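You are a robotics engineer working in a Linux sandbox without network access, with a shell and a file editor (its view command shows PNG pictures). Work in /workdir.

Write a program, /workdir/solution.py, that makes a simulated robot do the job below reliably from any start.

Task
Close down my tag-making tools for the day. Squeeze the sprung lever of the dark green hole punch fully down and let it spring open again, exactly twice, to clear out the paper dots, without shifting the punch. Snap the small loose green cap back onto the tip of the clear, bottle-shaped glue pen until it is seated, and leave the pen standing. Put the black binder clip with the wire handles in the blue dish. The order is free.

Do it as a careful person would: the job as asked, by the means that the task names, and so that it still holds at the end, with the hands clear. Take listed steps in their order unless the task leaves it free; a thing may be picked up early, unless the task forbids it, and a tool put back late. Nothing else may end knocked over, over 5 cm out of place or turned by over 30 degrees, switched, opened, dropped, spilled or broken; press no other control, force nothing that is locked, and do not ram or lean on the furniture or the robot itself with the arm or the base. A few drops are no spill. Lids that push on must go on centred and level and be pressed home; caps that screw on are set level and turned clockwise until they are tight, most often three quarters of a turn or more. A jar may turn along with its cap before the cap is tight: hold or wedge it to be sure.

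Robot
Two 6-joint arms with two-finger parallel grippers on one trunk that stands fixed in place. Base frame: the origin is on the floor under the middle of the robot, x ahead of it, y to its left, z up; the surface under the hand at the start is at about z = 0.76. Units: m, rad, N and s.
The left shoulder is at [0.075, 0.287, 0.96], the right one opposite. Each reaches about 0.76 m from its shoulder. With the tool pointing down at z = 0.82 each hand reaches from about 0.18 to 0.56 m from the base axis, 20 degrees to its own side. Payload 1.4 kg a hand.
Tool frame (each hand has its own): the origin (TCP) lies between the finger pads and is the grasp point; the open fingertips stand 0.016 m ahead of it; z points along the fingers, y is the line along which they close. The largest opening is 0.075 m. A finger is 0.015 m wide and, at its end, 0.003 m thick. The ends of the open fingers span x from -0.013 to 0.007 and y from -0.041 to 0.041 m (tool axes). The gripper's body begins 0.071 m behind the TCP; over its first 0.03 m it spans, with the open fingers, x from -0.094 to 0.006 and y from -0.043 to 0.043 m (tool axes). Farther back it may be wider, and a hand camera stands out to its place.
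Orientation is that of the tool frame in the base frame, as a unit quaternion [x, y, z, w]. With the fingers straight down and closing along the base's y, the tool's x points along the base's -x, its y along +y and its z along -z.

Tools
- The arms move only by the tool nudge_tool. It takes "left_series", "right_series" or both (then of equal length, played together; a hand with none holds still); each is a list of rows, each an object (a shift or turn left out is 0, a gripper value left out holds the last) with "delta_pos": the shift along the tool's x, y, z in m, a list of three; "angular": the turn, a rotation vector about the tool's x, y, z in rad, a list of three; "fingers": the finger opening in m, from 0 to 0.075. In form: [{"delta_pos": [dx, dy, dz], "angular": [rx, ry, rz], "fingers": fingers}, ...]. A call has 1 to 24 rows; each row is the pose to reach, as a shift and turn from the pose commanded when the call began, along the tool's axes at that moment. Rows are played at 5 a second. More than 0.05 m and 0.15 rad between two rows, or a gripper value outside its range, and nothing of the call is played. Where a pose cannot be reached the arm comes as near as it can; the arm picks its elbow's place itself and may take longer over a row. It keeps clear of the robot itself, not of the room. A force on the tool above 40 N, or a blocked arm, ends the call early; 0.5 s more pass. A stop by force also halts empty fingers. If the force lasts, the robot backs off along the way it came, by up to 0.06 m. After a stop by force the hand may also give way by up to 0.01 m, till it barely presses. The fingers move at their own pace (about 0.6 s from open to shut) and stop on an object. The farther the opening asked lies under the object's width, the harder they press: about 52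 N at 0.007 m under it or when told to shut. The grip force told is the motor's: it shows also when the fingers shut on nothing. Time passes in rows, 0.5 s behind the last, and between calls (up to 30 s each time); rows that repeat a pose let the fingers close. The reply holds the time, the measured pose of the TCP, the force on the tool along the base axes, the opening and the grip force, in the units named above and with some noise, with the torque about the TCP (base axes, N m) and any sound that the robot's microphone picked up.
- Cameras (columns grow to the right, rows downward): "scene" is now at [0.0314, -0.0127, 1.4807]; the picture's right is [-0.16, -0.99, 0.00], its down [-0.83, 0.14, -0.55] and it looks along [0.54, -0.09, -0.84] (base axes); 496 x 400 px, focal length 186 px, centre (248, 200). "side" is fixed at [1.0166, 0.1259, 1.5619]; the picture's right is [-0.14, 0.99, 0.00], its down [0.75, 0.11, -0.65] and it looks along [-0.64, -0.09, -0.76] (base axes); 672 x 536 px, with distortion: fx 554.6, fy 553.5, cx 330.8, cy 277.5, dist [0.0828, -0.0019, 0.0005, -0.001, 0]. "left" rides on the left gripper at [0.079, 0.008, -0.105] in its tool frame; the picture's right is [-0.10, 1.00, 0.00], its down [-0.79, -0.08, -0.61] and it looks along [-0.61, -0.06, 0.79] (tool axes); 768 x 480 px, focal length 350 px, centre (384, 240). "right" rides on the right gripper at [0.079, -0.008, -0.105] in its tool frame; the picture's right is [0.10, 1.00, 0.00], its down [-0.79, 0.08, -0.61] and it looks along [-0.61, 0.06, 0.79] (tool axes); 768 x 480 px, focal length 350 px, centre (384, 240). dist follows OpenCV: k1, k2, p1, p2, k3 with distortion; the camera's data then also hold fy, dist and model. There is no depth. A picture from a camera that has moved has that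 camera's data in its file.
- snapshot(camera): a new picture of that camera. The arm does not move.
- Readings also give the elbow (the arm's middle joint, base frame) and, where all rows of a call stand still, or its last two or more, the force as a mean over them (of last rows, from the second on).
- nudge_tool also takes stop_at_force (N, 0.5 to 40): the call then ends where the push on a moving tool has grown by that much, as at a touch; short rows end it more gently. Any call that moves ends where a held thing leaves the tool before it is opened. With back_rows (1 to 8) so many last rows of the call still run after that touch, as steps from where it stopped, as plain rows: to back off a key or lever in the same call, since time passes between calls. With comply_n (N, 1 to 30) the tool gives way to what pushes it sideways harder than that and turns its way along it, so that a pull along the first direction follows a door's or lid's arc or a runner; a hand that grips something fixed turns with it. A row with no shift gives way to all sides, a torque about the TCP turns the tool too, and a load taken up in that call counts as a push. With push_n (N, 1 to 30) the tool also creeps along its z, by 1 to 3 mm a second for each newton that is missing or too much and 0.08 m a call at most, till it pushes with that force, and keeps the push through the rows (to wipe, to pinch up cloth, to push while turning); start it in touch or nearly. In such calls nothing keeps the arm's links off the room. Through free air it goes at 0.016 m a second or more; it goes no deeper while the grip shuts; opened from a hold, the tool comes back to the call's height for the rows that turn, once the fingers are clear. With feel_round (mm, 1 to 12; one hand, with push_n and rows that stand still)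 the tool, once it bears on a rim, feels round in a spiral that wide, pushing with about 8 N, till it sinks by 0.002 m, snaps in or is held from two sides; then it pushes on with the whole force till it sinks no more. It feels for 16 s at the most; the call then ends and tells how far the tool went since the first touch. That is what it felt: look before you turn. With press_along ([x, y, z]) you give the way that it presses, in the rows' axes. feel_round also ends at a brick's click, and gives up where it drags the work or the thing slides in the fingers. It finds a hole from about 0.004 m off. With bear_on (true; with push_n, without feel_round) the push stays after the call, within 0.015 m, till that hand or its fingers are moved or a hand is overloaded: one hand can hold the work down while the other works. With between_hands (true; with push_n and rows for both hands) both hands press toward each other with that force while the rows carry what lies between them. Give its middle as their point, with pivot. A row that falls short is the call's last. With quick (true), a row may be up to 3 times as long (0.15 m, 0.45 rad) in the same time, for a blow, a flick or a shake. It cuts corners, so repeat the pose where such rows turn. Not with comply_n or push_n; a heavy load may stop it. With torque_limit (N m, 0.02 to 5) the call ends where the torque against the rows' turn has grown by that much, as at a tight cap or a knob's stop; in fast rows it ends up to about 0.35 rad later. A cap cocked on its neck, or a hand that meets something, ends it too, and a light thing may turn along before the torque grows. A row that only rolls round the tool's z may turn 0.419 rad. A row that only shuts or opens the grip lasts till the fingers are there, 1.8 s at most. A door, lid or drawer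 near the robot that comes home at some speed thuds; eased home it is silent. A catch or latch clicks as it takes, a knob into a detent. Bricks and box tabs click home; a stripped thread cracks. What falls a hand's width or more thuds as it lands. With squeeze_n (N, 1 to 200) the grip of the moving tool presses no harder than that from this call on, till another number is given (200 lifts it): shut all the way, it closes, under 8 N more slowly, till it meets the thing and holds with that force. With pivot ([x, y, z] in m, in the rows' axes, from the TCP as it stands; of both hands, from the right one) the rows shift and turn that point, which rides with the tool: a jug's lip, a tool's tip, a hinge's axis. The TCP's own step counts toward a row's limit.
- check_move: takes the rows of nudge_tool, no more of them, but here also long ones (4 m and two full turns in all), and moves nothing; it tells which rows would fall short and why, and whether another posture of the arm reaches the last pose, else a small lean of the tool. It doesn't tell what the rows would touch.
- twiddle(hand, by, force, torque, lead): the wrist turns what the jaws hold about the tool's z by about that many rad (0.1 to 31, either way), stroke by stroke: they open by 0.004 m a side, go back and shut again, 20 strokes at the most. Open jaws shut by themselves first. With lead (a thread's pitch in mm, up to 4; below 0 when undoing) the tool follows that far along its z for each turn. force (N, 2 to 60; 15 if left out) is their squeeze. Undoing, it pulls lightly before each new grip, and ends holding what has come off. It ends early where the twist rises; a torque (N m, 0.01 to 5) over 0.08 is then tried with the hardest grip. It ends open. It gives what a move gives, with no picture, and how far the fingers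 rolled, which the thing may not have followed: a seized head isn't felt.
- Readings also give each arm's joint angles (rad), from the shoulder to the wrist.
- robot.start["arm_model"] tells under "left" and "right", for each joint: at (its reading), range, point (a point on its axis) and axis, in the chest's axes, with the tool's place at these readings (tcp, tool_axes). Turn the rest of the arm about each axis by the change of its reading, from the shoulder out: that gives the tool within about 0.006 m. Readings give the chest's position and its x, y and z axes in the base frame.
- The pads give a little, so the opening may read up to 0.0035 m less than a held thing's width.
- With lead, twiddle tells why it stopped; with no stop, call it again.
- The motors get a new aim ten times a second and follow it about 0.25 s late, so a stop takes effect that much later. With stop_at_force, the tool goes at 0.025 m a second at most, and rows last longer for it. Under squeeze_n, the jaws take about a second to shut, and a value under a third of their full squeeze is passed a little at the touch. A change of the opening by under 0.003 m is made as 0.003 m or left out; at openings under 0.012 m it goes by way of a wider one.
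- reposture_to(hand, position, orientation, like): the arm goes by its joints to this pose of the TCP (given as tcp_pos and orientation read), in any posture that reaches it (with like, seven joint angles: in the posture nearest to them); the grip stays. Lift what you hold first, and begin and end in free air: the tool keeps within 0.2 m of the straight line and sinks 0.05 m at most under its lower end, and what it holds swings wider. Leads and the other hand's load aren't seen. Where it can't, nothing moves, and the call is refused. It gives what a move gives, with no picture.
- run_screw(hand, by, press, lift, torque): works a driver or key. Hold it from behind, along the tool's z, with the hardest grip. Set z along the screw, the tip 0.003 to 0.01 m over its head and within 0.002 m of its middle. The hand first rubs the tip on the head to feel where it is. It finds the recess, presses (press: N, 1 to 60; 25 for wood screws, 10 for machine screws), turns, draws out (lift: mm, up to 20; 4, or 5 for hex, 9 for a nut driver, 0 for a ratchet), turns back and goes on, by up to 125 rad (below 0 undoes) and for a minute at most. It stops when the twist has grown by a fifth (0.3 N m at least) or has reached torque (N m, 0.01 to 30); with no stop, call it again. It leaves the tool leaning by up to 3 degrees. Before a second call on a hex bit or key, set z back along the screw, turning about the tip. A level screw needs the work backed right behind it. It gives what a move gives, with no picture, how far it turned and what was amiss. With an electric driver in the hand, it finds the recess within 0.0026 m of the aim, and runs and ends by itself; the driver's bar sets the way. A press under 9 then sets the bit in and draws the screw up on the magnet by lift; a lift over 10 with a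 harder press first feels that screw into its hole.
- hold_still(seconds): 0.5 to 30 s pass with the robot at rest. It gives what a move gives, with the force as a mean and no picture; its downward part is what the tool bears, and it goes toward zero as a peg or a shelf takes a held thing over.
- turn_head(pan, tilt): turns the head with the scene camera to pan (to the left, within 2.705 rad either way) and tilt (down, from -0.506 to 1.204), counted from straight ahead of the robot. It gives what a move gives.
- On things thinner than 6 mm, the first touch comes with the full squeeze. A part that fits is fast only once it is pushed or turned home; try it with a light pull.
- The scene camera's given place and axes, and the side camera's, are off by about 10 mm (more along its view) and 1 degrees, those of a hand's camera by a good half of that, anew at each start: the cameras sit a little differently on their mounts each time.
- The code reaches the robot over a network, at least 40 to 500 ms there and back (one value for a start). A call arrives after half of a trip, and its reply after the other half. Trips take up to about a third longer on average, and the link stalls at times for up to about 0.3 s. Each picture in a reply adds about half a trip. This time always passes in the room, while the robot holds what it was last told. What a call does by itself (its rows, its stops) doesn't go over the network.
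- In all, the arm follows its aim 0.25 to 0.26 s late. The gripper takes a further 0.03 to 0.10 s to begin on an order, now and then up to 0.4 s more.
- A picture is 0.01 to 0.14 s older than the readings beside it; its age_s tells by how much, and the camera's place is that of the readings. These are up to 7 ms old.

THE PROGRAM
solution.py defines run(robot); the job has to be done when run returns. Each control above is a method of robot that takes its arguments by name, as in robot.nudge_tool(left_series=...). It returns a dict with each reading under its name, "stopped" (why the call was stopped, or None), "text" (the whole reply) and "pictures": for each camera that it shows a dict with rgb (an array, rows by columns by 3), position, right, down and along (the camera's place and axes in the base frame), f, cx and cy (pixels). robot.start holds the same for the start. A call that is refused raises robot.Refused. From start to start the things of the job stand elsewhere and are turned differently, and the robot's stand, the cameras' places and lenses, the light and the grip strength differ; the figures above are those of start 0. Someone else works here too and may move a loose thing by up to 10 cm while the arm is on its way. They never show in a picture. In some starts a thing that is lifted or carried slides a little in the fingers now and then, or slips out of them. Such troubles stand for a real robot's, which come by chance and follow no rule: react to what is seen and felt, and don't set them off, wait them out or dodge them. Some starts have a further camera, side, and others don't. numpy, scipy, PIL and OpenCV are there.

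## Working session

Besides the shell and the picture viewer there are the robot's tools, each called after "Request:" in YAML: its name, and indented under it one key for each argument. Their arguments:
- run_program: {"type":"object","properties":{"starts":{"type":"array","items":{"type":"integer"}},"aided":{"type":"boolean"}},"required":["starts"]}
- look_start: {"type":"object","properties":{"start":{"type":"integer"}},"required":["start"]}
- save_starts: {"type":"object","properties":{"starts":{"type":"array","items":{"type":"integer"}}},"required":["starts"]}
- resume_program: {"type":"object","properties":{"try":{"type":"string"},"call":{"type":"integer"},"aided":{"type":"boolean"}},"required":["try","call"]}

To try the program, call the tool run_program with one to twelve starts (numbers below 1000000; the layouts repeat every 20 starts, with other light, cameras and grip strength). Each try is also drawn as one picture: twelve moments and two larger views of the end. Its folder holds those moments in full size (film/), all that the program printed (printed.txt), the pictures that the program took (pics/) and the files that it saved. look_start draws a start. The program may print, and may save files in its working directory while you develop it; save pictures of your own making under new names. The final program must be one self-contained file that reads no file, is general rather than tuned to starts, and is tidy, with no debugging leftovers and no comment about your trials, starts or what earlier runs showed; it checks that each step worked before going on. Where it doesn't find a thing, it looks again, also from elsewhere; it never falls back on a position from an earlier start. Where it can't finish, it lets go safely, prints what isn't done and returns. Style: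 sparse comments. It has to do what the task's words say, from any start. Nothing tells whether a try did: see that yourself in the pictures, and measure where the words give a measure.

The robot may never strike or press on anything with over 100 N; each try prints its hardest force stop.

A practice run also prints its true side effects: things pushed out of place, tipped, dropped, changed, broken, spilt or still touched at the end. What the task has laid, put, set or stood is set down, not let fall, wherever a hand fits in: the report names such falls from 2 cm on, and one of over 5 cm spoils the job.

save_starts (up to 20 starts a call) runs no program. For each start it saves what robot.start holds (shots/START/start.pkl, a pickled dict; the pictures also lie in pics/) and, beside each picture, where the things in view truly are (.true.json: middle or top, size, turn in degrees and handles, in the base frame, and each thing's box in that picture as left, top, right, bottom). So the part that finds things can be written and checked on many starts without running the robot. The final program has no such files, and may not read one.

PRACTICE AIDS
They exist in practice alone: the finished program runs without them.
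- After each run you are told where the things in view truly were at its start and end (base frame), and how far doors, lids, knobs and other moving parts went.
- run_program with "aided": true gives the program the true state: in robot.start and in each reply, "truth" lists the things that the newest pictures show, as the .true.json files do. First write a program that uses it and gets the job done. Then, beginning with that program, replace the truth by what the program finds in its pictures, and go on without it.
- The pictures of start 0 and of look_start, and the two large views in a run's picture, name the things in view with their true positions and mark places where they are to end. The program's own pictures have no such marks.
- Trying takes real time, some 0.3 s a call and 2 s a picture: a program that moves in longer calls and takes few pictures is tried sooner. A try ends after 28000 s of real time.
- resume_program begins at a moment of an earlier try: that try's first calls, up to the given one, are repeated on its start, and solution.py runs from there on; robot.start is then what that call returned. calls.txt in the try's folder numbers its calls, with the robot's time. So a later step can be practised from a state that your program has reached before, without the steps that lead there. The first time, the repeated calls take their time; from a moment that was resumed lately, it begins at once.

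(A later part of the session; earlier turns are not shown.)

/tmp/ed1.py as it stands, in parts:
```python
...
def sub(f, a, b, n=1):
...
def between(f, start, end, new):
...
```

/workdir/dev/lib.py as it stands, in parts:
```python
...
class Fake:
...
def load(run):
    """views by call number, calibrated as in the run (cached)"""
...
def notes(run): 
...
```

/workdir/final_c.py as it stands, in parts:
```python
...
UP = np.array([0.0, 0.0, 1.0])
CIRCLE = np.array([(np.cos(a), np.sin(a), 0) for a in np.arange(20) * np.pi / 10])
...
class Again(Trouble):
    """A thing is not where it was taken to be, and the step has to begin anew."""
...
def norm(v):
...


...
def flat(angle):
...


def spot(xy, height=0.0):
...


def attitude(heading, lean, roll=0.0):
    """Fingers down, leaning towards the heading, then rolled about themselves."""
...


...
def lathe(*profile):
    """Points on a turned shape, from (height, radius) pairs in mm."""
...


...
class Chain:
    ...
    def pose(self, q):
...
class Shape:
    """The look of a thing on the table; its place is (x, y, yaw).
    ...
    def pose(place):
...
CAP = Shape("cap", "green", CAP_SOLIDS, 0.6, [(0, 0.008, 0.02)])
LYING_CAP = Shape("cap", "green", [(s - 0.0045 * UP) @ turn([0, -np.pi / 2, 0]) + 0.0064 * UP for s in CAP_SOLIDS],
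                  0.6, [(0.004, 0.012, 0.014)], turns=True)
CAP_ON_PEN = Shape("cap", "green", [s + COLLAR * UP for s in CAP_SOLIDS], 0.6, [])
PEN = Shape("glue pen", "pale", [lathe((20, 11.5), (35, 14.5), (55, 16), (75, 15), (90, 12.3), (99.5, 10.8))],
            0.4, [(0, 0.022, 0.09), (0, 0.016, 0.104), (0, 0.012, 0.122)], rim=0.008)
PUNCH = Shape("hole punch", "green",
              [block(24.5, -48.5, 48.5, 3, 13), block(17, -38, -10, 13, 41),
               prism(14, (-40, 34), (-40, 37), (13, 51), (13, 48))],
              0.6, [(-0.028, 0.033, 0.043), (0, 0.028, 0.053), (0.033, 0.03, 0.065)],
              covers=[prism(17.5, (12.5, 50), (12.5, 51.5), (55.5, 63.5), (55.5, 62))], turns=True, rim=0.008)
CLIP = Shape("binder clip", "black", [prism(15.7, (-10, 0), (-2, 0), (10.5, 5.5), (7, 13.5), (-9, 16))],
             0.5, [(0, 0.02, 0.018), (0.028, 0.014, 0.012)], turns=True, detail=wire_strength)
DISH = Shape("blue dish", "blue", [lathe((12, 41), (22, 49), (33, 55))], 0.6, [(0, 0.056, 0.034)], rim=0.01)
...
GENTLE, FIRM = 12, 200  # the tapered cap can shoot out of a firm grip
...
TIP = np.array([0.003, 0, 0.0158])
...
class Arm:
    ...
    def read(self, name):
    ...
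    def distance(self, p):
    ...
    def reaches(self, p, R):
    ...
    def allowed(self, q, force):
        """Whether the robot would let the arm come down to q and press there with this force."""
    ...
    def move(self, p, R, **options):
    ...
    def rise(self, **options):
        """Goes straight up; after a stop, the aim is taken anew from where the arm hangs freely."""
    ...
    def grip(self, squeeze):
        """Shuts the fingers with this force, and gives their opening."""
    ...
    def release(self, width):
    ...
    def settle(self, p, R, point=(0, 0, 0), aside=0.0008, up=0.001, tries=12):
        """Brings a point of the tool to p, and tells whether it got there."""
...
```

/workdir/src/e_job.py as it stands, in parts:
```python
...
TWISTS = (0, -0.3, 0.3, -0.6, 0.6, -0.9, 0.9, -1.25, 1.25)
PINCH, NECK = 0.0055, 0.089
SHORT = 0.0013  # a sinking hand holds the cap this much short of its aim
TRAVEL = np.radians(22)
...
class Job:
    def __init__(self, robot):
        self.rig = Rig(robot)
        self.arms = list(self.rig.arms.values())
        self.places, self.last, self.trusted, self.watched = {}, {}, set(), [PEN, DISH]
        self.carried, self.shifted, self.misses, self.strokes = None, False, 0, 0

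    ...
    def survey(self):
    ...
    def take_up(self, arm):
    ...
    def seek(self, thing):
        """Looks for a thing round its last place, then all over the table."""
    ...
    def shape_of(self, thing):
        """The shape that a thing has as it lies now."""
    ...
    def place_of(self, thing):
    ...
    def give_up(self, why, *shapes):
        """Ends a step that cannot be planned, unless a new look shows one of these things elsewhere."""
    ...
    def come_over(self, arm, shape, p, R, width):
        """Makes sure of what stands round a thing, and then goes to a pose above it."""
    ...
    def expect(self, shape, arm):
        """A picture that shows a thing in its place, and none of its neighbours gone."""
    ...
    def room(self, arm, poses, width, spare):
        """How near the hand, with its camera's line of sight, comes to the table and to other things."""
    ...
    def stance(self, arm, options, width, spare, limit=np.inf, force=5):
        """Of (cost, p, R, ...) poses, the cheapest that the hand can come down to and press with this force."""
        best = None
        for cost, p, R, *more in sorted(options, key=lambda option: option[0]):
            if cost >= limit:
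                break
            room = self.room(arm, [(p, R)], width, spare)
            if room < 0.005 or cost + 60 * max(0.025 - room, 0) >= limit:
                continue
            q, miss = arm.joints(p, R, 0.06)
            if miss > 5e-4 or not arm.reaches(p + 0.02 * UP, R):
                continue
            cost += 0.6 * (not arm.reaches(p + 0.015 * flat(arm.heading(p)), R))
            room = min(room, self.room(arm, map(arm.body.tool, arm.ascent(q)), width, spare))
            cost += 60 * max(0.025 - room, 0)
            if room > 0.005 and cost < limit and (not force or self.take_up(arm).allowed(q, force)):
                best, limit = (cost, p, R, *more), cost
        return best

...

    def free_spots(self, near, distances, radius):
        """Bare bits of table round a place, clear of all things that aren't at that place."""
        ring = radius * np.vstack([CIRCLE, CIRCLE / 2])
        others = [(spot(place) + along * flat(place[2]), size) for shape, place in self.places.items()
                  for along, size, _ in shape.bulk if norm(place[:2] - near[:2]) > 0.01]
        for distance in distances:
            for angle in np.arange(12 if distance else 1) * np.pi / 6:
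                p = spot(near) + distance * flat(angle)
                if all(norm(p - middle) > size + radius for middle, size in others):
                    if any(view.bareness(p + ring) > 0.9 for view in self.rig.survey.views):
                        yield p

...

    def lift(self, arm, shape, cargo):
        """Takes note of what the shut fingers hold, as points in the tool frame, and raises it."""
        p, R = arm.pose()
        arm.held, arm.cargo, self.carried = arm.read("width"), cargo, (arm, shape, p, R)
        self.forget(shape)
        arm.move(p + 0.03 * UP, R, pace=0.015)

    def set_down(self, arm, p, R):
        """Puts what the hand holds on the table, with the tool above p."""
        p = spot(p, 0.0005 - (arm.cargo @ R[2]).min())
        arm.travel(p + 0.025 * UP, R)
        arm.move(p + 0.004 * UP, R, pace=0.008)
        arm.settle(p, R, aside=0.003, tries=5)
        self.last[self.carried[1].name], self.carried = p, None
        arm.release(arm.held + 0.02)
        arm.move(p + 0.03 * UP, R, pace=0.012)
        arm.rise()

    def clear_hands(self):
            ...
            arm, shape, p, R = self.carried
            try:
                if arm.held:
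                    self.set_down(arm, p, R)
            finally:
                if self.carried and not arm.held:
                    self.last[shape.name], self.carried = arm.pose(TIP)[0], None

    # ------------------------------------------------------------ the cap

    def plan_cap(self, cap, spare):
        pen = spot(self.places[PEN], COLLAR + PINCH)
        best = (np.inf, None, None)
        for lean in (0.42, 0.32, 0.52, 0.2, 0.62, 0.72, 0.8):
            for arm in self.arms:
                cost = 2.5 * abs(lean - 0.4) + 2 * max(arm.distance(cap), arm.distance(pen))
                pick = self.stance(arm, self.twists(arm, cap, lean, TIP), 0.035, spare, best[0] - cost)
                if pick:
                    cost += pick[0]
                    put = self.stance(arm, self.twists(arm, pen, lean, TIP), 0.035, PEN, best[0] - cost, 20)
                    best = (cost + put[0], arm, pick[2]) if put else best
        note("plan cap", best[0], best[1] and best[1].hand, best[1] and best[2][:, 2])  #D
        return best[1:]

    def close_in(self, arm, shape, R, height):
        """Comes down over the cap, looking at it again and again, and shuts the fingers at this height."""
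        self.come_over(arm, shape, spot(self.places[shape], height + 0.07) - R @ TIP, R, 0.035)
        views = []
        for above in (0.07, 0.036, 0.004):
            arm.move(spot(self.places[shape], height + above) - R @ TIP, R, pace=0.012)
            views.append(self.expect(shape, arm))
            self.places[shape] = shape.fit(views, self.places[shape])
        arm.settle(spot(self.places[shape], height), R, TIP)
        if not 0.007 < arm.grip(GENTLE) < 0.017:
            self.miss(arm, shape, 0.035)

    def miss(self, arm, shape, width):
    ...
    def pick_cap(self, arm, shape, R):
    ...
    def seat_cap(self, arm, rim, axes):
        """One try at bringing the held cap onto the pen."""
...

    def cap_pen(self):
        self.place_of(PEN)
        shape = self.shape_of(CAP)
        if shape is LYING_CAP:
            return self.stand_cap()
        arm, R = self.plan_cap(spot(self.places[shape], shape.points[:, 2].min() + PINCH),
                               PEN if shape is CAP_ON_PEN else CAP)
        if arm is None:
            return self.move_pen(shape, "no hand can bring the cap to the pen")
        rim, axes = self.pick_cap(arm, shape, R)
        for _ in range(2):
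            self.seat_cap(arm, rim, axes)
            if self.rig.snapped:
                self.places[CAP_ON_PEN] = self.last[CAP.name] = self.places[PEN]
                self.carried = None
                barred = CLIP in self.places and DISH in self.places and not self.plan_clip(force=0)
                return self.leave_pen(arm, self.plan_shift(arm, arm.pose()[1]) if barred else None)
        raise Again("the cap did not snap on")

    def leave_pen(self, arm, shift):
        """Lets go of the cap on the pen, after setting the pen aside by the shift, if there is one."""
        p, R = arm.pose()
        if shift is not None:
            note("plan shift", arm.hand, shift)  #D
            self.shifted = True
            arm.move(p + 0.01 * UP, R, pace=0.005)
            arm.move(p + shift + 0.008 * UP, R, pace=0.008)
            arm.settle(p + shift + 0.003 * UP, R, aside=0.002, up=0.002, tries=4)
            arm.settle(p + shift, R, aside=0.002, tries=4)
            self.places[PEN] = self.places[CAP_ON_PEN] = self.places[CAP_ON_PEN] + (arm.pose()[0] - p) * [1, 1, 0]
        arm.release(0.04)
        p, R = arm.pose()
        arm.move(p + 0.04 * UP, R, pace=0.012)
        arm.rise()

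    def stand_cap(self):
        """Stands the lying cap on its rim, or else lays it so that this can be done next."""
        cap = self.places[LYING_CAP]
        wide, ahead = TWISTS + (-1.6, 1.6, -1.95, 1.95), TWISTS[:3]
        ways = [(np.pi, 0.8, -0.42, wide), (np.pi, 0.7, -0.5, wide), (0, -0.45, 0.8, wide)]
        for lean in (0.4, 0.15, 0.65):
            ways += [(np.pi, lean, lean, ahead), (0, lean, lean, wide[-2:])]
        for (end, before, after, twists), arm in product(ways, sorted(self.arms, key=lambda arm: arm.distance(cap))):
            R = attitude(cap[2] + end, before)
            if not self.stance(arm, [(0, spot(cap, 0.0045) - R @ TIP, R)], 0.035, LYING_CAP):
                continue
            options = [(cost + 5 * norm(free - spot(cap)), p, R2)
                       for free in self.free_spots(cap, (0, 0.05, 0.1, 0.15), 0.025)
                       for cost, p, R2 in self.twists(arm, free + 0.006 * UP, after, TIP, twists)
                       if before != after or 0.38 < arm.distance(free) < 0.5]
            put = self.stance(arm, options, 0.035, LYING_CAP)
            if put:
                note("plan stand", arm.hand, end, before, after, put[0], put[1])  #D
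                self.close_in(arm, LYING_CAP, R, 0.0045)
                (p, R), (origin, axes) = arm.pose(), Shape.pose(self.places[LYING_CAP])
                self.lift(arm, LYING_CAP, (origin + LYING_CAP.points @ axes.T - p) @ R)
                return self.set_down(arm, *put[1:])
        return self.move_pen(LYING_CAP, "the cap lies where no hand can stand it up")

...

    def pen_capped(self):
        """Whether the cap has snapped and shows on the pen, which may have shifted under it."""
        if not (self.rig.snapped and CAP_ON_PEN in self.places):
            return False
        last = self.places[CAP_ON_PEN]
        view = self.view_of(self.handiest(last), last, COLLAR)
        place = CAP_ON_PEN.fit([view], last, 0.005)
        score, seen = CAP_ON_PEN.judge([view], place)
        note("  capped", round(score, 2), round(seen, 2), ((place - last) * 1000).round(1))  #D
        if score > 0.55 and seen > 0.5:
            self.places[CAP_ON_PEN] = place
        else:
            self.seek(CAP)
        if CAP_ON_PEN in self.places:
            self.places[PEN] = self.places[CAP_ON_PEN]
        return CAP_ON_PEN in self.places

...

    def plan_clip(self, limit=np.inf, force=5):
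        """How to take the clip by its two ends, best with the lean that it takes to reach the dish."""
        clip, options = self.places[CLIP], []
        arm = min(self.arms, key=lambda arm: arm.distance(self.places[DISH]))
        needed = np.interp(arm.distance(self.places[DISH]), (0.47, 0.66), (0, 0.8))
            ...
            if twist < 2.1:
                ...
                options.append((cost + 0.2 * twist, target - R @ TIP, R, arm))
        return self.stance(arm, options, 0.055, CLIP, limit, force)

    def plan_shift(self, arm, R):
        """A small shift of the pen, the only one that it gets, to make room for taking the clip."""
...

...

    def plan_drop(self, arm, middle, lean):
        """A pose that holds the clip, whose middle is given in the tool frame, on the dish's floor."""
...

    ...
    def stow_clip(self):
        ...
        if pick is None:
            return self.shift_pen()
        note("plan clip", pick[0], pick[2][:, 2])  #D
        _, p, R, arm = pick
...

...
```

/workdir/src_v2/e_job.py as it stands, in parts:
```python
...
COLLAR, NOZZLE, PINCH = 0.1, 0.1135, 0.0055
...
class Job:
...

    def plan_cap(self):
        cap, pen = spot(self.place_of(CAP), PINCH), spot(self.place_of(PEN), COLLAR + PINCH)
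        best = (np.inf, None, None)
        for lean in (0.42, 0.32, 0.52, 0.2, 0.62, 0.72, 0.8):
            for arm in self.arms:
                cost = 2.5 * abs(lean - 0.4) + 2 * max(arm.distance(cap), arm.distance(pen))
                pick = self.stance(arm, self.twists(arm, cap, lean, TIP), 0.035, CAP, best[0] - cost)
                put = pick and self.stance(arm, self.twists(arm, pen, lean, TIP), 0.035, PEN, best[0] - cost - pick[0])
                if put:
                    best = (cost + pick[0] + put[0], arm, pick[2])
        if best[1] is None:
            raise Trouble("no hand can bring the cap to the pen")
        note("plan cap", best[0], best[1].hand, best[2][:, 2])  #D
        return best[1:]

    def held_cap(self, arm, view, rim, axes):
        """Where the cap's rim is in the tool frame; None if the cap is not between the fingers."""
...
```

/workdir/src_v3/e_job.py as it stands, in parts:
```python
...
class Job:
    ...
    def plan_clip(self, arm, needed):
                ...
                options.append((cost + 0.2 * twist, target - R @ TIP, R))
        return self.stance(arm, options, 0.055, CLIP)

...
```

```bash
cd /workdir; cat src/d_arm.py; grep -n "def gripper" -A16 src/*.py; grep -n "^TIP\|^TOE\|^HIGH\|^GENTLE\|^TABLE\|def attitude" -A1 src/*.py
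```

```text
# ---------------------------------------------------------------- motion

GAINS = np.array([80.0, 77.0, 80.0, 19.5, 10.0, 10.0])
LAG = np.array([0.003, 0.013, 0.006, 0.006, 0.005, 0.005])
LEAD = 0.138  # with its aim any farther from the hand, the robot takes the arm to be blocked
OPEN = 0.075
GENTLE, FIRM = 12, 200  # the tapered cap can shoot out of a firm grip
HIGH = TABLE + 0.155
TIP = np.array([0.003, 0, 0.0158])
TOE = np.array([0.0073, 0, 0.0158])  # the corner of the fingertips that is lowest when they lean


class Arm:
    """Moves one arm by true poses."""

    def __init__(self, rig, hand):
        self.rig, self.hand = rig, hand
        self.body = rig.survey.bodies[hand]
        self.chain = self.body.chain
        self.foot = self.chain.points[0]
        self.side = np.sign(self.foot[1])
        self.aim, self.unsure = self.q(), False
        self.held, self.cargo = 0.0, np.zeros((0, 3))

    def read(self, name):
        return self.rig.state[f"{self.hand}_{name}"]

    def q(self):
        return np.array(self.read("joint angles"))[self.chain.used]

    def pose(self, point=(0, 0, 0)):
        return self.body.tool(self.q(), point)[:2]

    def apart(self, q1, q2):
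        return norm(self.chain.pose(q1)[0] - self.chain.pose(q2)[0])

    def heading(self, p):
        return np.arctan2(p[1] - self.foot[1], p[0] - self.foot[0])

    def distance(self, p):
        return norm(p[:2] - self.foot[:2])

    def joints(self, p, R, margin=0.02):
        seed = np.r_[self.heading(p), 0.6, 1.3, 0.8, 1.57, 0] * [self.chain.axes[0, 2], 1, 1, 1, 1, 1]
        return self.body.joints(p, R, seed, margin)

    def reaches(self, p, R):
        lens, lean = p + R @ self.body.lens, R[:, 2] @ flat(self.heading(p))
        if self.distance(p) < 0.2 + 0.1 * lean or (lens[0] < 0.195 and abs(lens[1]) < 0.22 and lens[2] < 0.97):
            return False
        return self.joints(p, R, 0.06)[1] < 5e-4

    def parts(self, q, width):
        """The convex parts of the hand and the forearm, in the room."""
        p, R, _ = self.body.tool(q)
        points = self.chain.frames(q)[2]
        cube = block(40, -40, 40, -40, 40)
        forearm = [np.vstack([points[i] + cube, points[i + 1] + cube]) for i in (2, 3, 4)]
        return [p + part @ R.T for part in gripper(width)] + forearm

    def series(self, aims, fingers=None):
        """Joint aims as rows for the robot, counted from the present aim."""
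        p0, R0 = self.chain.pose(self.aim)
        grip = {} if fingers is None else {"fingers": float(fingers)}
        rows = [{"delta_pos": (R0.T @ (p - p0)).tolist(), "angular": turn_of(R0.T @ R).tolist(), **grip}
                for p, R in map(self.chain.pose, aims)]
        return {self.hand + "_series": rows}

    def allowed(self, q, force):
        """Whether the robot would let the arm come down to q and press there with this force."""
        top = ([q] + self.ascent(q))[-1]
        aims = [*np.linspace(self.aim, top, 7)[1:], q, self.bearing(q, force, TIP)]
        text = self.rig.call("check_move", **self.series(aims))["text"]
        return str(len(aims)) not in text.partition("fall short: row")[2].partition("(")[0]

    def play(self, aims, fingers=None, **options):
        """Plays a list of joint aims, and tells whether they were stopped."""
        for first in range(0, len(aims), 24):
            lead, part = self.aim - self.q(), aims[first:first + 24]
            reply = self.rig.call("nudge_tool", **self.series(part, fingers), **options)
            stopped = reply["stopped"] or "out of reach" in reply["text"]
            self.aim = part[-1]
            if stopped:
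                self.rig.call("hold_still", seconds=1.0)
                self.aim, self.unsure = self.q() + lead * (not reply["stopped"]), True
            if self.read("width") < 0.4 * self.held:
                self.held, self.cargo = 0.0, np.zeros((0, 3))
                raise Again("it slipped out of the fingers")
            if stopped:
                return True
        return False

    def glide(self, goals, pace=0.04, fingers=None):
        """Goes through joint aims, in rows no longer than the pace."""
        aims, low, high = [self.aim], self.chain.limits[:, 0] + 0.01, self.chain.limits[:, 1] - 0.01
        for goal in goals:
            start, goal = aims[-1], np.clip(goal, low, high)
            count = int(np.abs(goal - start).max() / 0.1) + 1
            while True:
                steps = np.linspace(start, goal, count + 1)
                poses = [self.chain.pose(q) for q in steps]
                gaps = [pose_gap(*a, *b) for a, b in zip(poses, poses[1:])]
                if all(norm(gap[:3]) < pace and norm(gap[3:]) < 0.12 for gap in gaps):
                    break
                count += 1
            aims += list(steps[1:])
        return self.play(aims[1:] + aims[-1:], fingers)

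    def line(self, p, R, q):
        """Joint angles along the straight line from the pose at q."""
        p0, R0, _ = self.body.tool(q)
        swing = turn_of(R @ R0.T)
        count = int(np.ceil(max(norm(p - p0) / 0.03, norm(swing) / 0.1, 1)))
        path = []
        for t in np.arange(1, count + 1) / count:
            q = self.body.joints(p0 + t * (p - p0), turn(t * swing) @ R0, q, 0.02)[0]
            path.append(q)
        return path

    def follow(self, path, **options):
        """Goes along joint angles through free air; tells whether it failed to."""
        aims = [q + LAG * np.clip((q - before) / 0.006, -1, 1) for before, q in zip([self.q()] + path, path)]
        stopped = self.glide(aims, **options)
        if self.apart(self.aim, self.q()) > 0.04:
            note("ASTRAY", self.apart(self.aim, self.q()))  #D
            self.aim, self.unsure, stopped = self.q(), True, True
        return stopped

    def move(self, p, R, **options):
        return self.follow(self.line(p, R, self.q()), **options)

    def ascent(self, q):
        """Joint angles straight up from q, till the whole hand is above the things on the table."""
        p, R, _ = self.body.tool(q)
        lowest = p[2] + (np.vstack(gripper(OPEN)) @ R[2]).min()
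        return self.line(p + UP * (HIGH - lowest), R, q) if lowest < HIGH - 0.003 else []

    def rise(self, **options):
        """Goes straight up; after a stop, the aim is taken anew from where the arm hangs freely."""
        for _ in range(3):
            path = self.ascent(self.q())
            if path:
                self.follow(path, **options)
            if not self.unsure:
                return
            self.rig.call("hold_still", seconds=1.0)
            self.aim, self.unsure = self.q(), False

    def travel(self, p, R, fingers=OPEN):
        """Goes up, over and down to a pose."""
        self.rise()
        goal = self.joints(p, R)[0]
        path = self.ascent(goal)[::-1] + [goal]
        if self.follow(path[:1], fingers=None if self.held else fingers) or (path[1:] and self.follow(path[1:])):
            raise Again(f"the {self.hand} arm was stopped on its way")

    def park(self):
        p = np.array([0.25, 0.48 * self.side, 0.99])
        if norm(self.pose()[0] - p) > 0.03:
            self.travel(p, attitude(self.heading(p), 0.1))

    def fingers(self, width):
        self.play([self.aim] * 4, width)

    def grip(self, squeeze):
        """Shuts the fingers with this force, and gives their opening."""
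        self.play([self.aim] * 4, 0.0, squeeze_n=squeeze)
        return self.read("width")

    def release(self, width):
        self.held, self.cargo = 0.0, np.zeros((0, 3))
        self.fingers(width)

    def correction(self, gap, J):
        """The small turn of the joints that makes up a gap in the pose, best of all in its position."""
        weight = 1 / np.repeat([0.0003, 0.02], 3)
        A = J * weight[:, None]
        return np.linalg.solve(A.T @ A + np.diag(1e6 / np.array([10, 10, 2, 10, 10, 5]) ** 2), A.T @ (gap * weight))

    def creep(self, p, R, point):
        """One small step of a point of the tool towards p, against the joints' friction."""
        q = self.q()
        now, R0, J = self.body.tool(q, point)
        step = self.correction(pose_gap(p, R, now, R0), J)
        lead = self.aim - q + 0.7 * step
        if abs(step[1]) > 0.002:
            lead[1] += np.sign(step[1]) * max(0.008 - np.sign(step[1]) * (self.aim - q)[1], 0)
        most = 0.02 + LAG + np.abs(step)
        self.glide([q + np.clip(lead, -most, most)])

    def settle(self, p, R, point=(0, 0, 0), aside=0.0008, up=0.001, tries=12):
        """Brings a point of the tool to p, and tells whether it got there."""
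        for n in range(tries + 1):
            gap, ease = pose_gap(p, R, *self.pose(point)), 1 + 0.6 * n / tries
            if norm(gap[:2]) < aside * ease and abs(gap[2]) < up * ease and norm(gap[3:]) < 0.03 + 0.003 * n:
                note("  settle", n, (gap * 1000).round(1))  #D
                return True
            if n < tries:
                self.creep(p, R, point)
        note("  UNSETTLED", (gap * 1000).round(1))  #D
        if norm(gap[:3]) > 0.02:
            self.unsure = True
            raise Again(f"the {self.hand} hand could not get to its place")
        return False

    def bearing(self, q, force, point):
        """The aim at which the arm, standing at q, presses a point of the tool down with this force."""
        return q - force * self.body.tool(q, point)[2][2] / GAINS

    def push(self, point):
        """The force with which the joints press a point of the tool down."""
        q = self.q()
        lever = self.body.tool(q, point)[2][2]
        return -(GAINS * (self.aim - q)) @ lever / (lever @ lever)


class Rig:
    """The robot, its two arms and all that its cameras have seen."""

    def __init__(self, robot):
        self.robot, self.state = robot, robot.start
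        self.survey = Survey(robot.start)
        self.arms = {hand: Arm(self, hand) for hand in HANDS}
        self.snapped = False

    def call(self, name, **arguments):
        try:
            reply = getattr(self.robot, name)(**arguments)
        except self.robot.Refused as refusal:
            raise Trouble(f"a move was refused ({refusal})") from None
        if "left_tcp_pos" in reply:
            self.state = reply
        self.snapped |= any(line.startswith("heard") and "snap" in line for line in reply["text"].splitlines())
        return reply

    def other(self, arm):
        return self.arms[HANDS[arm.hand == "left"]]

    def look(self, arm):
        picture = self.call("snapshot", camera=arm.hand)["pictures"][arm.hand]
        view = self.survey.add(picture, arm.hand, arm.q())
        other = self.other(arm)
        view.width, view.beside = arm.read("width"), other.parts(other.q(), other.read("width"))
        view.call = len(_LOG) - 1  #D
        self.mask(view)
        return view

    def mask(self, view):
        p, R = self.survey.bodies[view.hand].holder(view)
        view.hide([p + part @ R.T for part in gripper(view.width)[:3]] + view.beside)


src/a_geom.py:79:def gripper(width):
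src/a_geom.py-80-    """The convex parts of a hand, in its tool frame: two fingers, body, wrist, camera."""
src/a_geom.py-81-    finger = np.array([(-4, 0, 15.8), (7.8, 0, 15.8), (-4, 3, 15.8), (7.8, 3, 15.8),
src/a_geom.py-82-                       (-90, 0, -64), (11, 0, -64), (-90, 12, -64), (11, 26, -64)]) / 1000 + [0, width / 2, 0]
src/a_geom.py-83-    return [finger, finger * [1, -1, 1], block(50, -94, 10, -100, -64),
src/a_geom.py-84-            block(32, -78, -10, -200, -100), block(20, 70, 104, -136, -102)]
src/a_geom.py-85-
src/a_geom.py-86-
src/a_geom.py-87-def pose_gap(p, R, p0, R0):
src/a_geom.py-88-    return np.r_[p - p0, turn_of(R @ R0.T)]
src/a_geom.py-89-
src/a_geom.py-90-
src/a_geom.py-91-class Chain:
src/a_geom.py-92-    """Kinematics of one arm."""
src/a_geom.py-93-
src/a_geom.py-94-    def __init__(self, model, chest):
src/a_geom.py-95-        self.used = [i for i, a in enumerate(model["axis"]) if norm(a) > 0.5]
src/a_geom.py:16:TABLE = 0.76
src/a_geom.py-17-UP = np.array([0.0, 0.0, 1.0])
--
src/a_geom.py:56:def attitude(heading, lean, roll=0.0):
src/a_geom.py-57-    """Fingers down, leaning towards the heading, then rolled about themselves."""
--
src/d_arm.py:7:GENTLE, FIRM = 12, 200  # the tapered cap can shoot out of a firm grip
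src/d_arm.py:8:HIGH = TABLE + 0.155
src/d_arm.py:9:TIP = np.array([0.003, 0, 0.0158])
src/d_arm.py:10:TOE = np.array([0.0073, 0, 0.0158])  # the corner of the fingertips that is lowest when they lean
src/d_arm.py-11-
```

```bash
cd /workdir; cat dev/lib.py; cat dev/knock.py; cat dev/rec.py; ls dev; ls runs | sed 's/_start.*//' | sort -u | tail -12; grep -l "left the tool" runs/0[3-5]*/calls.txt 2>/dev/null | head -30; cat /tmp/ed1.py
```

```text
import sys,glob,pickle,time,os
sys.path.insert(0,'/workdir');os.chdir('/workdir')
exec(compile(''.join(open(f).read() for f in sorted(glob.glob('src/*.py'))),'all.py','exec'))
_LOG=[]
note=print
from mont import mont
np.set_printoptions(precision=3,suppress=True,linewidth=200)
def pics(run):
    L=pickle.load(open(f'runs/{run}/log.pkl','rb'));last=None;out=[]
    for i,l in enumerate(L):
        n,kw,r=l[:3]
        if 'left_tcp_pos' in r: last=r
        if n=='snapshot' and kw['camera'] in HANDS:
            h=kw['camera'];out.append((r['pictures'][h],h,np.array(last[h+'_joint angles'])[[0,1,3,4,5,6]],last,i))
    return L,out
def ortho(v,o,ax,ay,x0,x1,y0,y1,res=0.0001,grid=0.005):
    """picture resampled on the plane o+x*ax+y*ay, y upward"""
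    xs=np.arange(x0,x1,res);ys=np.arange(y1,y0,-res)
    P=np.array(o)+xs[None,:,None]*ax+ys[:,None,None]*ay
    uv=v.project(P).astype(np.float32)
    im=cv2.remap(v.rgb[...,::-1].copy(),uv[...,0],uv[...,1],cv2.INTER_CUBIC)
    im=(255*(im/255.)**0.7).astype(np.uint8);ov=im.copy()
    for x in np.arange(np.ceil(x0/grid),x1/grid): cv2.line(ov,(int((x*grid-x0)/res),0),(int((x*grid-x0)/res),len(ys)),(0,0,255) if x==0 else (255,255,0),1)
    for y in np.arange(np.ceil(y0/grid),y1/grid): cv2.line(ov,(0,int((y1-y*grid)/res)),(len(xs),int((y1-y*grid)/res)),(0,0,255) if y==0 else (255,255,0),1)
    return cv2.addWeighted(im,0.6,ov,0.4,0)
def tri(vs,uvs):
    A=np.zeros((3,3));b=np.zeros(3)
    for v,uv in zip(vs,uvs):
        d=v.rays(uv);d/=norm(d);M=np.eye(3)-np.outer(d,d);A+=M;b+=M@v.c
    return np.linalg.solve(A,b)
class Fake:
    Refused=KeyError
    def __init__(s,st): s.start=st
    def check_move(s,**k): return {'text':'every row is in reach'}
def load(run):
    """views by call number, calibrated as in the run (cached)"""
    L,P=pics(run);f=f'runs/{run}/views.pkl'
    if not os.path.exists(f):
        rig=Rig(Fake(L[0][2]));out={}
        for n,(pic,h,q,last,i) in enumerate(P):
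            rig.state=last;rig.call=lambda *a,**k:{'pictures':{h:pic}}
            v=rig.look(rig.arms[h]);v.call=i
            if n in(7,15): rig.survey.measure_tips(h,0.075)
            if n==15: rig.survey.polish()
        pickle.dump(({v.call:(v.hand,v.c,v.R,v.white,v.width,v.beside,v.links,v.q) for v in rig.survey.views},rig.survey.bodies),open(f,'wb'))
    D,bodies=pickle.load(open(f,'rb'))
    class Lazy(dict):
        def __missing__(s,i):
            h,c,R,white,width,beside,links,q=D[i]
            v=View(L[i][2]['pictures'][h],h,white);v.c,v.R,v.width,v.beside,v.links,v.q,v.call=c,R,width,beside,links,q,i
            p,R=bodies[h].holder(v);v.hide([p+part@R.T for part in gripper(width)[:3]]+beside);s[i]=v;return v
    V=Lazy();V.calls=sorted(D);V.bodies=bodies;V.L=L
    return V
def notes(run): 
    import re
    return [(int(m[1]),m[2].strip()) for m in (re.match(r'\[(\d+)\] (.*)',l) for l in open(f'runs/{run}/notes.txt')) if m]
def vec(t): return np.array([float(x) for x in t[t.rindex('[')+1:t.rindex(']')].split()])
def overlay(v,shape,place,size=200):
    p=Patch(v,shape,*shape.pose(place));b,a=p.draw(*shape.pose(place))
    M=np.c_[np.eye(2),-p.corner]*p.zoom*size/128
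    im=cv2.warpAffine(v.rgb[...,::-1].copy(),M,(size,size),flags=cv2.INTER_CUBIC)
    pm=cv2.resize(np.dstack([(1-p.clear).reshape(128,128)*200,p.paint.reshape(128,128)*255,0*b]).astype(np.uint8),(size,size))
    cs,_=cv2.findContours((cv2.resize(b,(size,size))>127).astype(np.uint8),cv2.RETR_LIST,cv2.CHAIN_APPROX_NONE)
    for x in(im,pm): cv2.drawContours(x,cs,-1,(0,0,255),1)
    return np.hstack([im[::-1,::-1],pm[::-1,::-1]]),p.score(*shape.pose(place))


_cp = Job.cap_pen
def _knock(self):
    if not getattr(self, 'knocked', 0) and CAP in self.places:
        self.knocked = 1
        cap = self.places[CAP]
        rng = np.random.default_rng(int(abs(self.rig.robot.start['left_force'][0]) * 1000 + cap[0] * 1e5) % 9999)
        arm, R = self.plan_cap(spot(cap, PINCH), CAP)
        d = flat(rng.uniform(0, 6.28))
        self.take_up(arm).travel(spot(cap, 0.06) - 0.018 * d - R @ TOE, R, 0.0)
        arm.settle(spot(cap, 0.0135) - 0.018 * d, R, TOE)
        arm.move(spot(cap, 0.0145) + 0.014 * d - R @ TOE, R, pace=0.008)
        arm.rise()
        note('KNOCK', d)
        self.forget(CAP)
        raise Again('knocked')
    return _cp(self)
Job.cap_pen = _knock
Job.clip_stowed = lambda s: True
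Job.punched = lambda s: True


# ---- development wrapper
import pickle as _pk, time as _time, traceback as _tb
np.set_printoptions(precision=4, suppress=True, linewidth=200)
_LOG = []
def note(*a):
    with open('notes.txt', 'a') as f: print(f'[{len(_LOG)-1}]', *a, file=f)
def extra(r): return [x for x in r['text'].split('\n') if not x.startswith(('t:', 'left_', 'right_', 'chest', 'head', 'left joints', 'right joints', 'taken', 'stops so far'))]
class _Rec:
    def __init__(s, r): s.r = r; s.start = r.start; s.Refused = r.Refused; _LOG.append(('start', {}, r.start))
    def __getattr__(s, n):
        def f(**kw):
            r = getattr(s.r, n)(**kw); _LOG.append((n, kw, r))
            if extra(r) and 'every row' not in r['text']: note('REPLY', extra(r))
            if n == 'snapshot' and r.get('truth'):
                note('  TRUE', {t['name'][:6]: (t.get('middle') or t.get('centre'), t.get('size'), t.get('yaw')) for t in r['truth'] if t['name'] in ('glue pen', 'cap of the glue pen', 'binder clip', 'blue sorting dish')})
            return r
        return f
_run = run
def run(robot):
    try: _run(_Rec(robot))
    except Exception: note(_tb.format_exc()); print('CRASH', _tb.format_exc()[-300:])
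    finally: _pk.dump(_LOG, open('log.pkl', 'wb'))
aims.py
ba.py
ba2.py
base.py
cache.py
caponly.py
capstat.sh
cliponly.py
ctl.py
drop.py
endsheet.py
err0.py
exp1.py
exp2.py
exp3.py
exp4.py
exp5.py
exp6.py
exp7.py
exp8.py
exp9.py
kfit.py
knock.py
lever.py
lever1.py
lever2.py
lib.py
lint.py
moved.py
o1
o2
penmove.py
picsheet.py
plane.py
reach.py
rec.py
shiftonly.py
stiff.py
stiff2.py
t1.py
t10.py
t11.py
t12.py
t13.py
t14.py
t15.py
t16.py
t17.py
t18.py
t19.py
t2.py
t20.py
t21.py
t22.py
t23.py
t24.py
t25.py
t26.py
t27.py
t28.py
t29.py
t3.py
t30.py
t31.py
t32.py
t4.py
t40.py
t41.py
t42.py
t43.py
t44.py
t45.py
t5.py
t50.py
t51.py
t52.py
t53.py
t6.py
t60.py
t61.py
t62.py
t63.py
t64.py
t7.py
t70.py
t8.py
t9.py
tips.py
truth.py
045
046
047
048
049
050
051
052
053
054
055
056
import re
def sub(f, a, b, n=1):
    s = open(f).read()
    assert s.count(a) >= 1, (f, a)
    assert n != 1 or s.count(a) == 1, (f, a, s.count(a))
    open(f, 'w').write(s.replace(a, b))
def between(f, start, end, new):
    s = open(f).read(); i = s.index(start); j = s.index(end, i) if end else len(s)
    open(f, 'w').write(s[:i] + new + s[j:])
```

```bash
cd /workdir; cat > dev/t71.py <<'E'
exec(open('dev/lib.py').read())
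note=lambda *a:None
from multiprocessing import Pool
run='056_start7447'
V=load(run)
job=Job(Fake(V.L[0][2]))
for a in job.arms:
    a.body=V.bodies[a.hand];a.allowed=lambda q,f:True
job.take_up=lambda arm:arm
job.rig.survey.views=[V[i] for i in V.calls[:16]]
base={PUNCH:np.array([0.2752,-0.1451,5.4919]),CLIP:np.array([0.5386,0.1294,3.7833]),DISH:np.array([0.6467,0.2062,0])}
def can(pen,cap):
    job.places={**base,PEN:pen,LYING_CAP:cap}
    for (end,before),arm in product([(np.pi,0.8),(np.pi,0.7),(0,-0.45)]+[(e,l) for l in (0.4,0.15,0.65) for e in (np.pi,0)],job.arms):
        R=attitude(cap[2]+end,before)
        if job.stance(arm,[(0,spot(cap,0.0045)-R@TIP,R)],0.035,LYING_CAP): return True
    return False
def case(a):
    pen,d,ang,yaw=a
    cap=np.r_[(pen+d*flat(ang))[:2],yaw]
    if can(pen,cap): return 0
    for k,s in enumerate((0.042,0.07,0.1)):
        if any(can(pen+s*flat(ang+np.pi+t),cap) for t in (0,0.5,-0.5,1,-1,1.5,-1.5)): return k+1
    return 4
rng=np.random.default_rng(0)
if __name__=='__main__':
    with Pool(8) as P:
        for d in (0.02,0.035,0.05,0.07,0.1):
            cs=[(np.array([rng.uniform(.43,.53),rng.uniform(-.06,.04),0]),d,rng.uniform(0,6.28),rng.uniform(0,6.28)) for _ in range(64)]
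            r=np.array(P.map(case,cs));near=np.array([np.cos(c[2])<0 for c in cs])
            print(d,np.bincount(r,minlength=5),'near side',np.bincount(r[near],minlength=5),flush=True)
E
nproc; time OMP_NUM_THREADS=1 python3 dev/t71.py
```

```text
2
0.02 [ 0 45 19  0  0] near side [ 0 25  3  0  0]
0.035 [ 6 53  4  1  0] near side [ 6 27  0  0  0]
0.05 [19 39  5  1  0] near side [14 13  0  0  0]
0.07 [39 23  2  0  0] near side [28  8  0  0  0]
0.1 [50 10  0  0  4] near side [33  0  0  0  0]
real	0m47.897s
user	1m5.509s
sys	0m2.438s
```

```bash
cd /workdir; cp -r src src_v8b; cat > /tmp/e90.py <<'E'
exec(open('/tmp/ed1.py').read())
f='src/e_job.py'
sub(f,"PINCH, NECK = 0.0055, 0.089\n","PINCH, WAIST = 0.0055, 0.05  # how high the fingertips take the cap and the pen\n")
between(f,"    def plan_cap(self, cap, spare):","    def close_in(",'''    def plan_cap(self):
        """How to take the upright cap, with a lean that also brings it onto the pen."""
        pen = spot(self.places[PEN], COLLAR + PINCH)
        cap, spare = (spot(self.places[CAP], PINCH), CAP) if CAP in self.places else (pen, PEN)
        best, limit = None, np.inf
        for lean, arm in product((0.42, 0.32, 0.52, 0.2, 0.62, 0.72, 0.8), self.arms):
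            cost = 2.5 * abs(lean - 0.4) + 2 * max(arm.distance(cap), arm.distance(pen))
            pick = self.stance(arm, self.twists(arm, cap, lean, TIP), 0.035, spare, limit - cost)
            put = pick and self.stance(arm, self.twists(arm, pen, lean, TIP), 0.035, PEN, limit - cost - pick[0], 20)
            if put:
                limit = cost + pick[0] + put[0]
                best = (limit, arm, pick[2])
        note("plan cap", best and (best[0], best[1].hand, best[2][:, 2]))  #D
        return best

''')
between(f,"    def cap_pen(self):","    def pen_capped(self):",'''    def cap_pen(self):
        self.place_of(PEN)
        shape = self.shape_of(CAP)
        if shape is LYING_CAP:
            return self.stand_cap()
        plan = self.plan_cap()
        if plan is None:
            return self.shift_pen(shape, self.plan_cap)
        _, arm, R = plan
        rim, axes = self.pick_cap(arm, shape, R)
        for _ in range(2):
            self.seat_cap(arm, rim, axes)
            if self.rig.snapped:
                self.places[CAP_ON_PEN] = self.last[CAP.name] = self.places[PEN]
                return self.let_go(arm, 0.04)
        raise Again("the cap did not snap on")

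    def plan_stand(self):
        """How to stand the lying cap on its rim, or else to lay it so that this can be done next."""
        cap = self.places[LYING_CAP]
        wide, ahead = TWISTS + (-1.6, 1.6, -1.95, 1.95), TWISTS[:3]
        ways = [(np.pi, 0.8, -0.42, wide), (np.pi, 0.7, -0.5, wide), (0, -0.45, 0.8, wide)]
        for lean in (0.4, 0.15, 0.65):
            ways += [(np.pi, lean, lean, ahead), (0, lean, lean, wide[-2:])]
        for (end, before, after, twists), arm in product(ways, sorted(self.arms, key=lambda arm: arm.distance(cap))):
            R = attitude(cap[2] + end, before)
            pick = self.stance(arm, [(0, spot(cap, 0.0045) - R @ TIP, R)], 0.035, LYING_CAP)
            if pick is None:
                continue
            options = [(cost + 5 * norm(free - spot(cap)), p, R2)
                       for free in self.free_spots(cap, (0, 0.05, 0.1, 0.15), 0.025)
                       for cost, p, R2 in self.twists(arm, free + 0.006 * UP, after, TIP, twists)
                       if before != after or 0.38 < arm.distance(free) < 0.5]
            put = self.stance(arm, options, 0.035, LYING_CAP)
            if put:
                note("plan stand", arm.hand, end, before, after, pick[0], put[0], put[1])  #D
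                return pick[0] + (before == after), arm, R, put[1:]
        return None

    def stand_cap(self):
        plan = self.plan_stand()
        if plan is None:
            return self.shift_pen(LYING_CAP, self.plan_stand)
        _, arm, R, put = plan
        self.close_in(arm, LYING_CAP, R, 0.0045)
        (p, R), (origin, axes) = arm.pose(), Shape.pose(self.places[LYING_CAP])
        self.lift(arm, LYING_CAP, (origin + LYING_CAP.points @ axes.T - p) @ R)
        return self.set_down(arm, *put)

''')
between(f,"    def plan_shift(self, arm, R):","    def plan_drop(","")
sub(f,"            return self.shift_pen()\n","            return self.shift_pen(CLIP, self.plan_clip)\n")
sub(f,"    def plan_clip(self, limit=np.inf, force=5):","    def plan_clip(self):")
sub(f,"0.055, CLIP, limit, force)","0.055, CLIP)")
sub(f,"(not force or self.take_up(arm).allowed(q, force))","self.take_up(arm).allowed(q, force)")
sub(f,'''        self.last[self.carried[1].name], self.carried = p, None
        arm.release(arm.held + 0.02)
        arm.move(p + 0.03 * UP, R, pace=0.012)
        arm.rise()
''','''        self.last[self.carried[1].name] = p
        self.let_go(arm, arm.held + 0.02)

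    def let_go(self, arm, width):
        self.carried = None
        arm.release(width)
        p, R = arm.pose()
        arm.move(p + 0.04 * UP, R, pace=0.012)
        arm.rise()
''')
sub(f,'''    def lift(self, arm, shape, cargo):''','''    def lift(self, arm, shape, cargo, height=0.03):''')
sub(f,"        arm.move(p + 0.03 * UP, R, pace=0.015)\n","        arm.move(p + height * UP, R, pace=height / 2)\n")
sub(f,'''    # ------------------------------------------------------------ the cap
''','''    # ------------------------------------------------------------ making room

    def plan_shift(self, shape, plan):
        """How to take the pen by its waist, and the small shift of it that best lets another plan through."""
        pen, thing, ways = self.places[PEN], spot(self.places[shape]), []
        self.home = pen if self.home is None else self.home
        spots = [free for free in self.free_spots(self.home, [0.04], 0.018, PEN) if norm(free - spot(pen)) > 0.01]
        for free in sorted(spots, key=lambda free: -norm(free - thing))[:5]:
            self.places[PEN] = free * [1, 1, 0]
            try:
                then = plan()
            finally:
                self.places[PEN] = pen
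            ways += [(then[0], free - spot(pen))] if then else []
        for _, shift in sorted(ways, key=lambda way: way[0]):
            picks = []
            for arm in self.arms:
                options = [(cost + abs(lean - 0.45) + 3 * arm.distance(pen), p, R, arm, shift)
                           for lean in (0.45, 0.6, 0.3, 0.75)
                           for cost, p, R in self.twists(arm, spot(pen, WAIST), lean, TIP)
                           if arm.reaches(p + shift, R) and self.room(arm, [(p + shift - 0.0 * UP, R)], 0.06, PEN) > -1]
                picks += filter(None, [self.stance(arm, options, 0.06, PEN)])
            if picks:
                return min(picks, key=lambda pick: pick[0])
        return None

    def shift_pen(self, shape, plan):
        """Sets the pen a little aside, out of the way of the hand that goes for this thing."""
        pick = self.plan_shift(shape, plan)
        if pick is None:
            return self.give_up(f"no hand can get at the {shape.name}", shape, PEN)
        _, p, R, arm, shift = pick
        note("plan shift", arm.hand, R[:, 2], shift)  #D
        self.come_over(arm, PEN, p + 0.09 * UP, R, 0.06)
        for above in (0.08, 0.03):
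            arm.move(p + above * UP, R, pace=0.015)
            self.expect(PEN, arm)
        arm.move(p + 0.003 * UP, R, pace=0.01)
        arm.settle(p, R, aside=0.001, up=0.002)
        if not 0.025 < arm.grip(GENTLE) < 0.04:
            self.miss(arm, PEN, 0.06)
        note("  pen width", arm.read("width"))  #D
        pen, (p, R) = self.places[PEN], arm.pose()
        self.lift(arm, PEN, (spot(pen) + lathe((0, 11), (55, 18)) - p) @ R, 0.01)
        arm.move(p + shift + 0.008 * UP, R, pace=0.008)
        arm.settle(p + shift + 0.003 * UP, R, aside=0.002, up=0.002, tries=4)
        arm.settle(p + shift, R, aside=0.002, tries=4)
        note("  pen width", arm.read("width"))  #D
        self.last[PEN.name] = pen + shift
        if CAP_ON_PEN in self.places:
            self.places[CAP_ON_PEN] = self.last[CAP.name] = pen + shift
        self.let_go(arm, 0.06)
        return self.seek(PEN)

    # ------------------------------------------------------------ the cap
''')
sub(f,"self.carried, self.shifted, self.misses, self.strokes = None, False, 0, 0","self.carried, self.home, self.misses, self.strokes = None, None, 0, 0")
between(f,"    def free_spots(","        for distance in distances:",'''    def free_spots(self, near, distances, radius, spare):
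        """Bare bits of table round a place, clear of all things but one."""
        ring = radius * np.vstack([CIRCLE, CIRCLE / 2])
        others = [(spot(place) + along * flat(place[2]), size) for shape, place in self.places.items()
                  for along, size, _ in shape.bulk if shape is not spare]
''')
sub(f,"(0, 0.05, 0.1, 0.15), 0.025)","(0, 0.05, 0.1, 0.15), 0.025, LYING_CAP)")
sub(f," and self.room(arm, [(p + shift - 0.0 * UP, R)], 0.06, PEN) > -1]","]")
E
python3 /tmp/e90.py
cat > dev/penmove.py <<'E'


_cp, _pc = Job.cap_pen, Job.pen_capped
def _pm(self):
    self.n = getattr(self, 'n', 0) + 1
    self.place_of(PEN)
    rng = np.random.default_rng(self.n + int(self.places[PEN][0] * 1e5) % 9999)
    if self.n == 4 and not _pc(self):
        _cp(self)
        return
    self.shift_pen(self.shape_of(CLIP), lambda: (rng.uniform(),))
Job.cap_pen = _pm
Job.pen_capped = lambda s: getattr(s, 'n', 0) >= 7
Job.clip_stowed = lambda s: True
Job.punched = lambda s: True
E
cat > dev/pentrack.py <<'E'
import sys,re,glob
for d in sorted(glob.glob(f'runs/{sys.argv[1]}_start*')):
    print('==',d);prev=None
    for l in open(d+'/notes.txt'):
        if 'TRUE' in l:
            m=re.search(r"'glue p': \((\[.*?\]), \[.*?\], (.*?)\)",l)
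            if m and m.group(1)!=prev:
                prev=m.group(1);print(l.split()[0],'  pen at',prev,m.group(2))
                if float(prev.strip('[]').split(',')[2])<0.79: break
        elif re.search(sys.argv[2] if len(sys.argv)>2 else 'plan shift|pen width|AGAIN|TROUBLE|REPLY|UNSETT|NOSNAP|plan stand',l): print(l.rstrip()[:150])
E
./build.sh dev/rec.py dev/penmove.py
```

```text
(no output)
```

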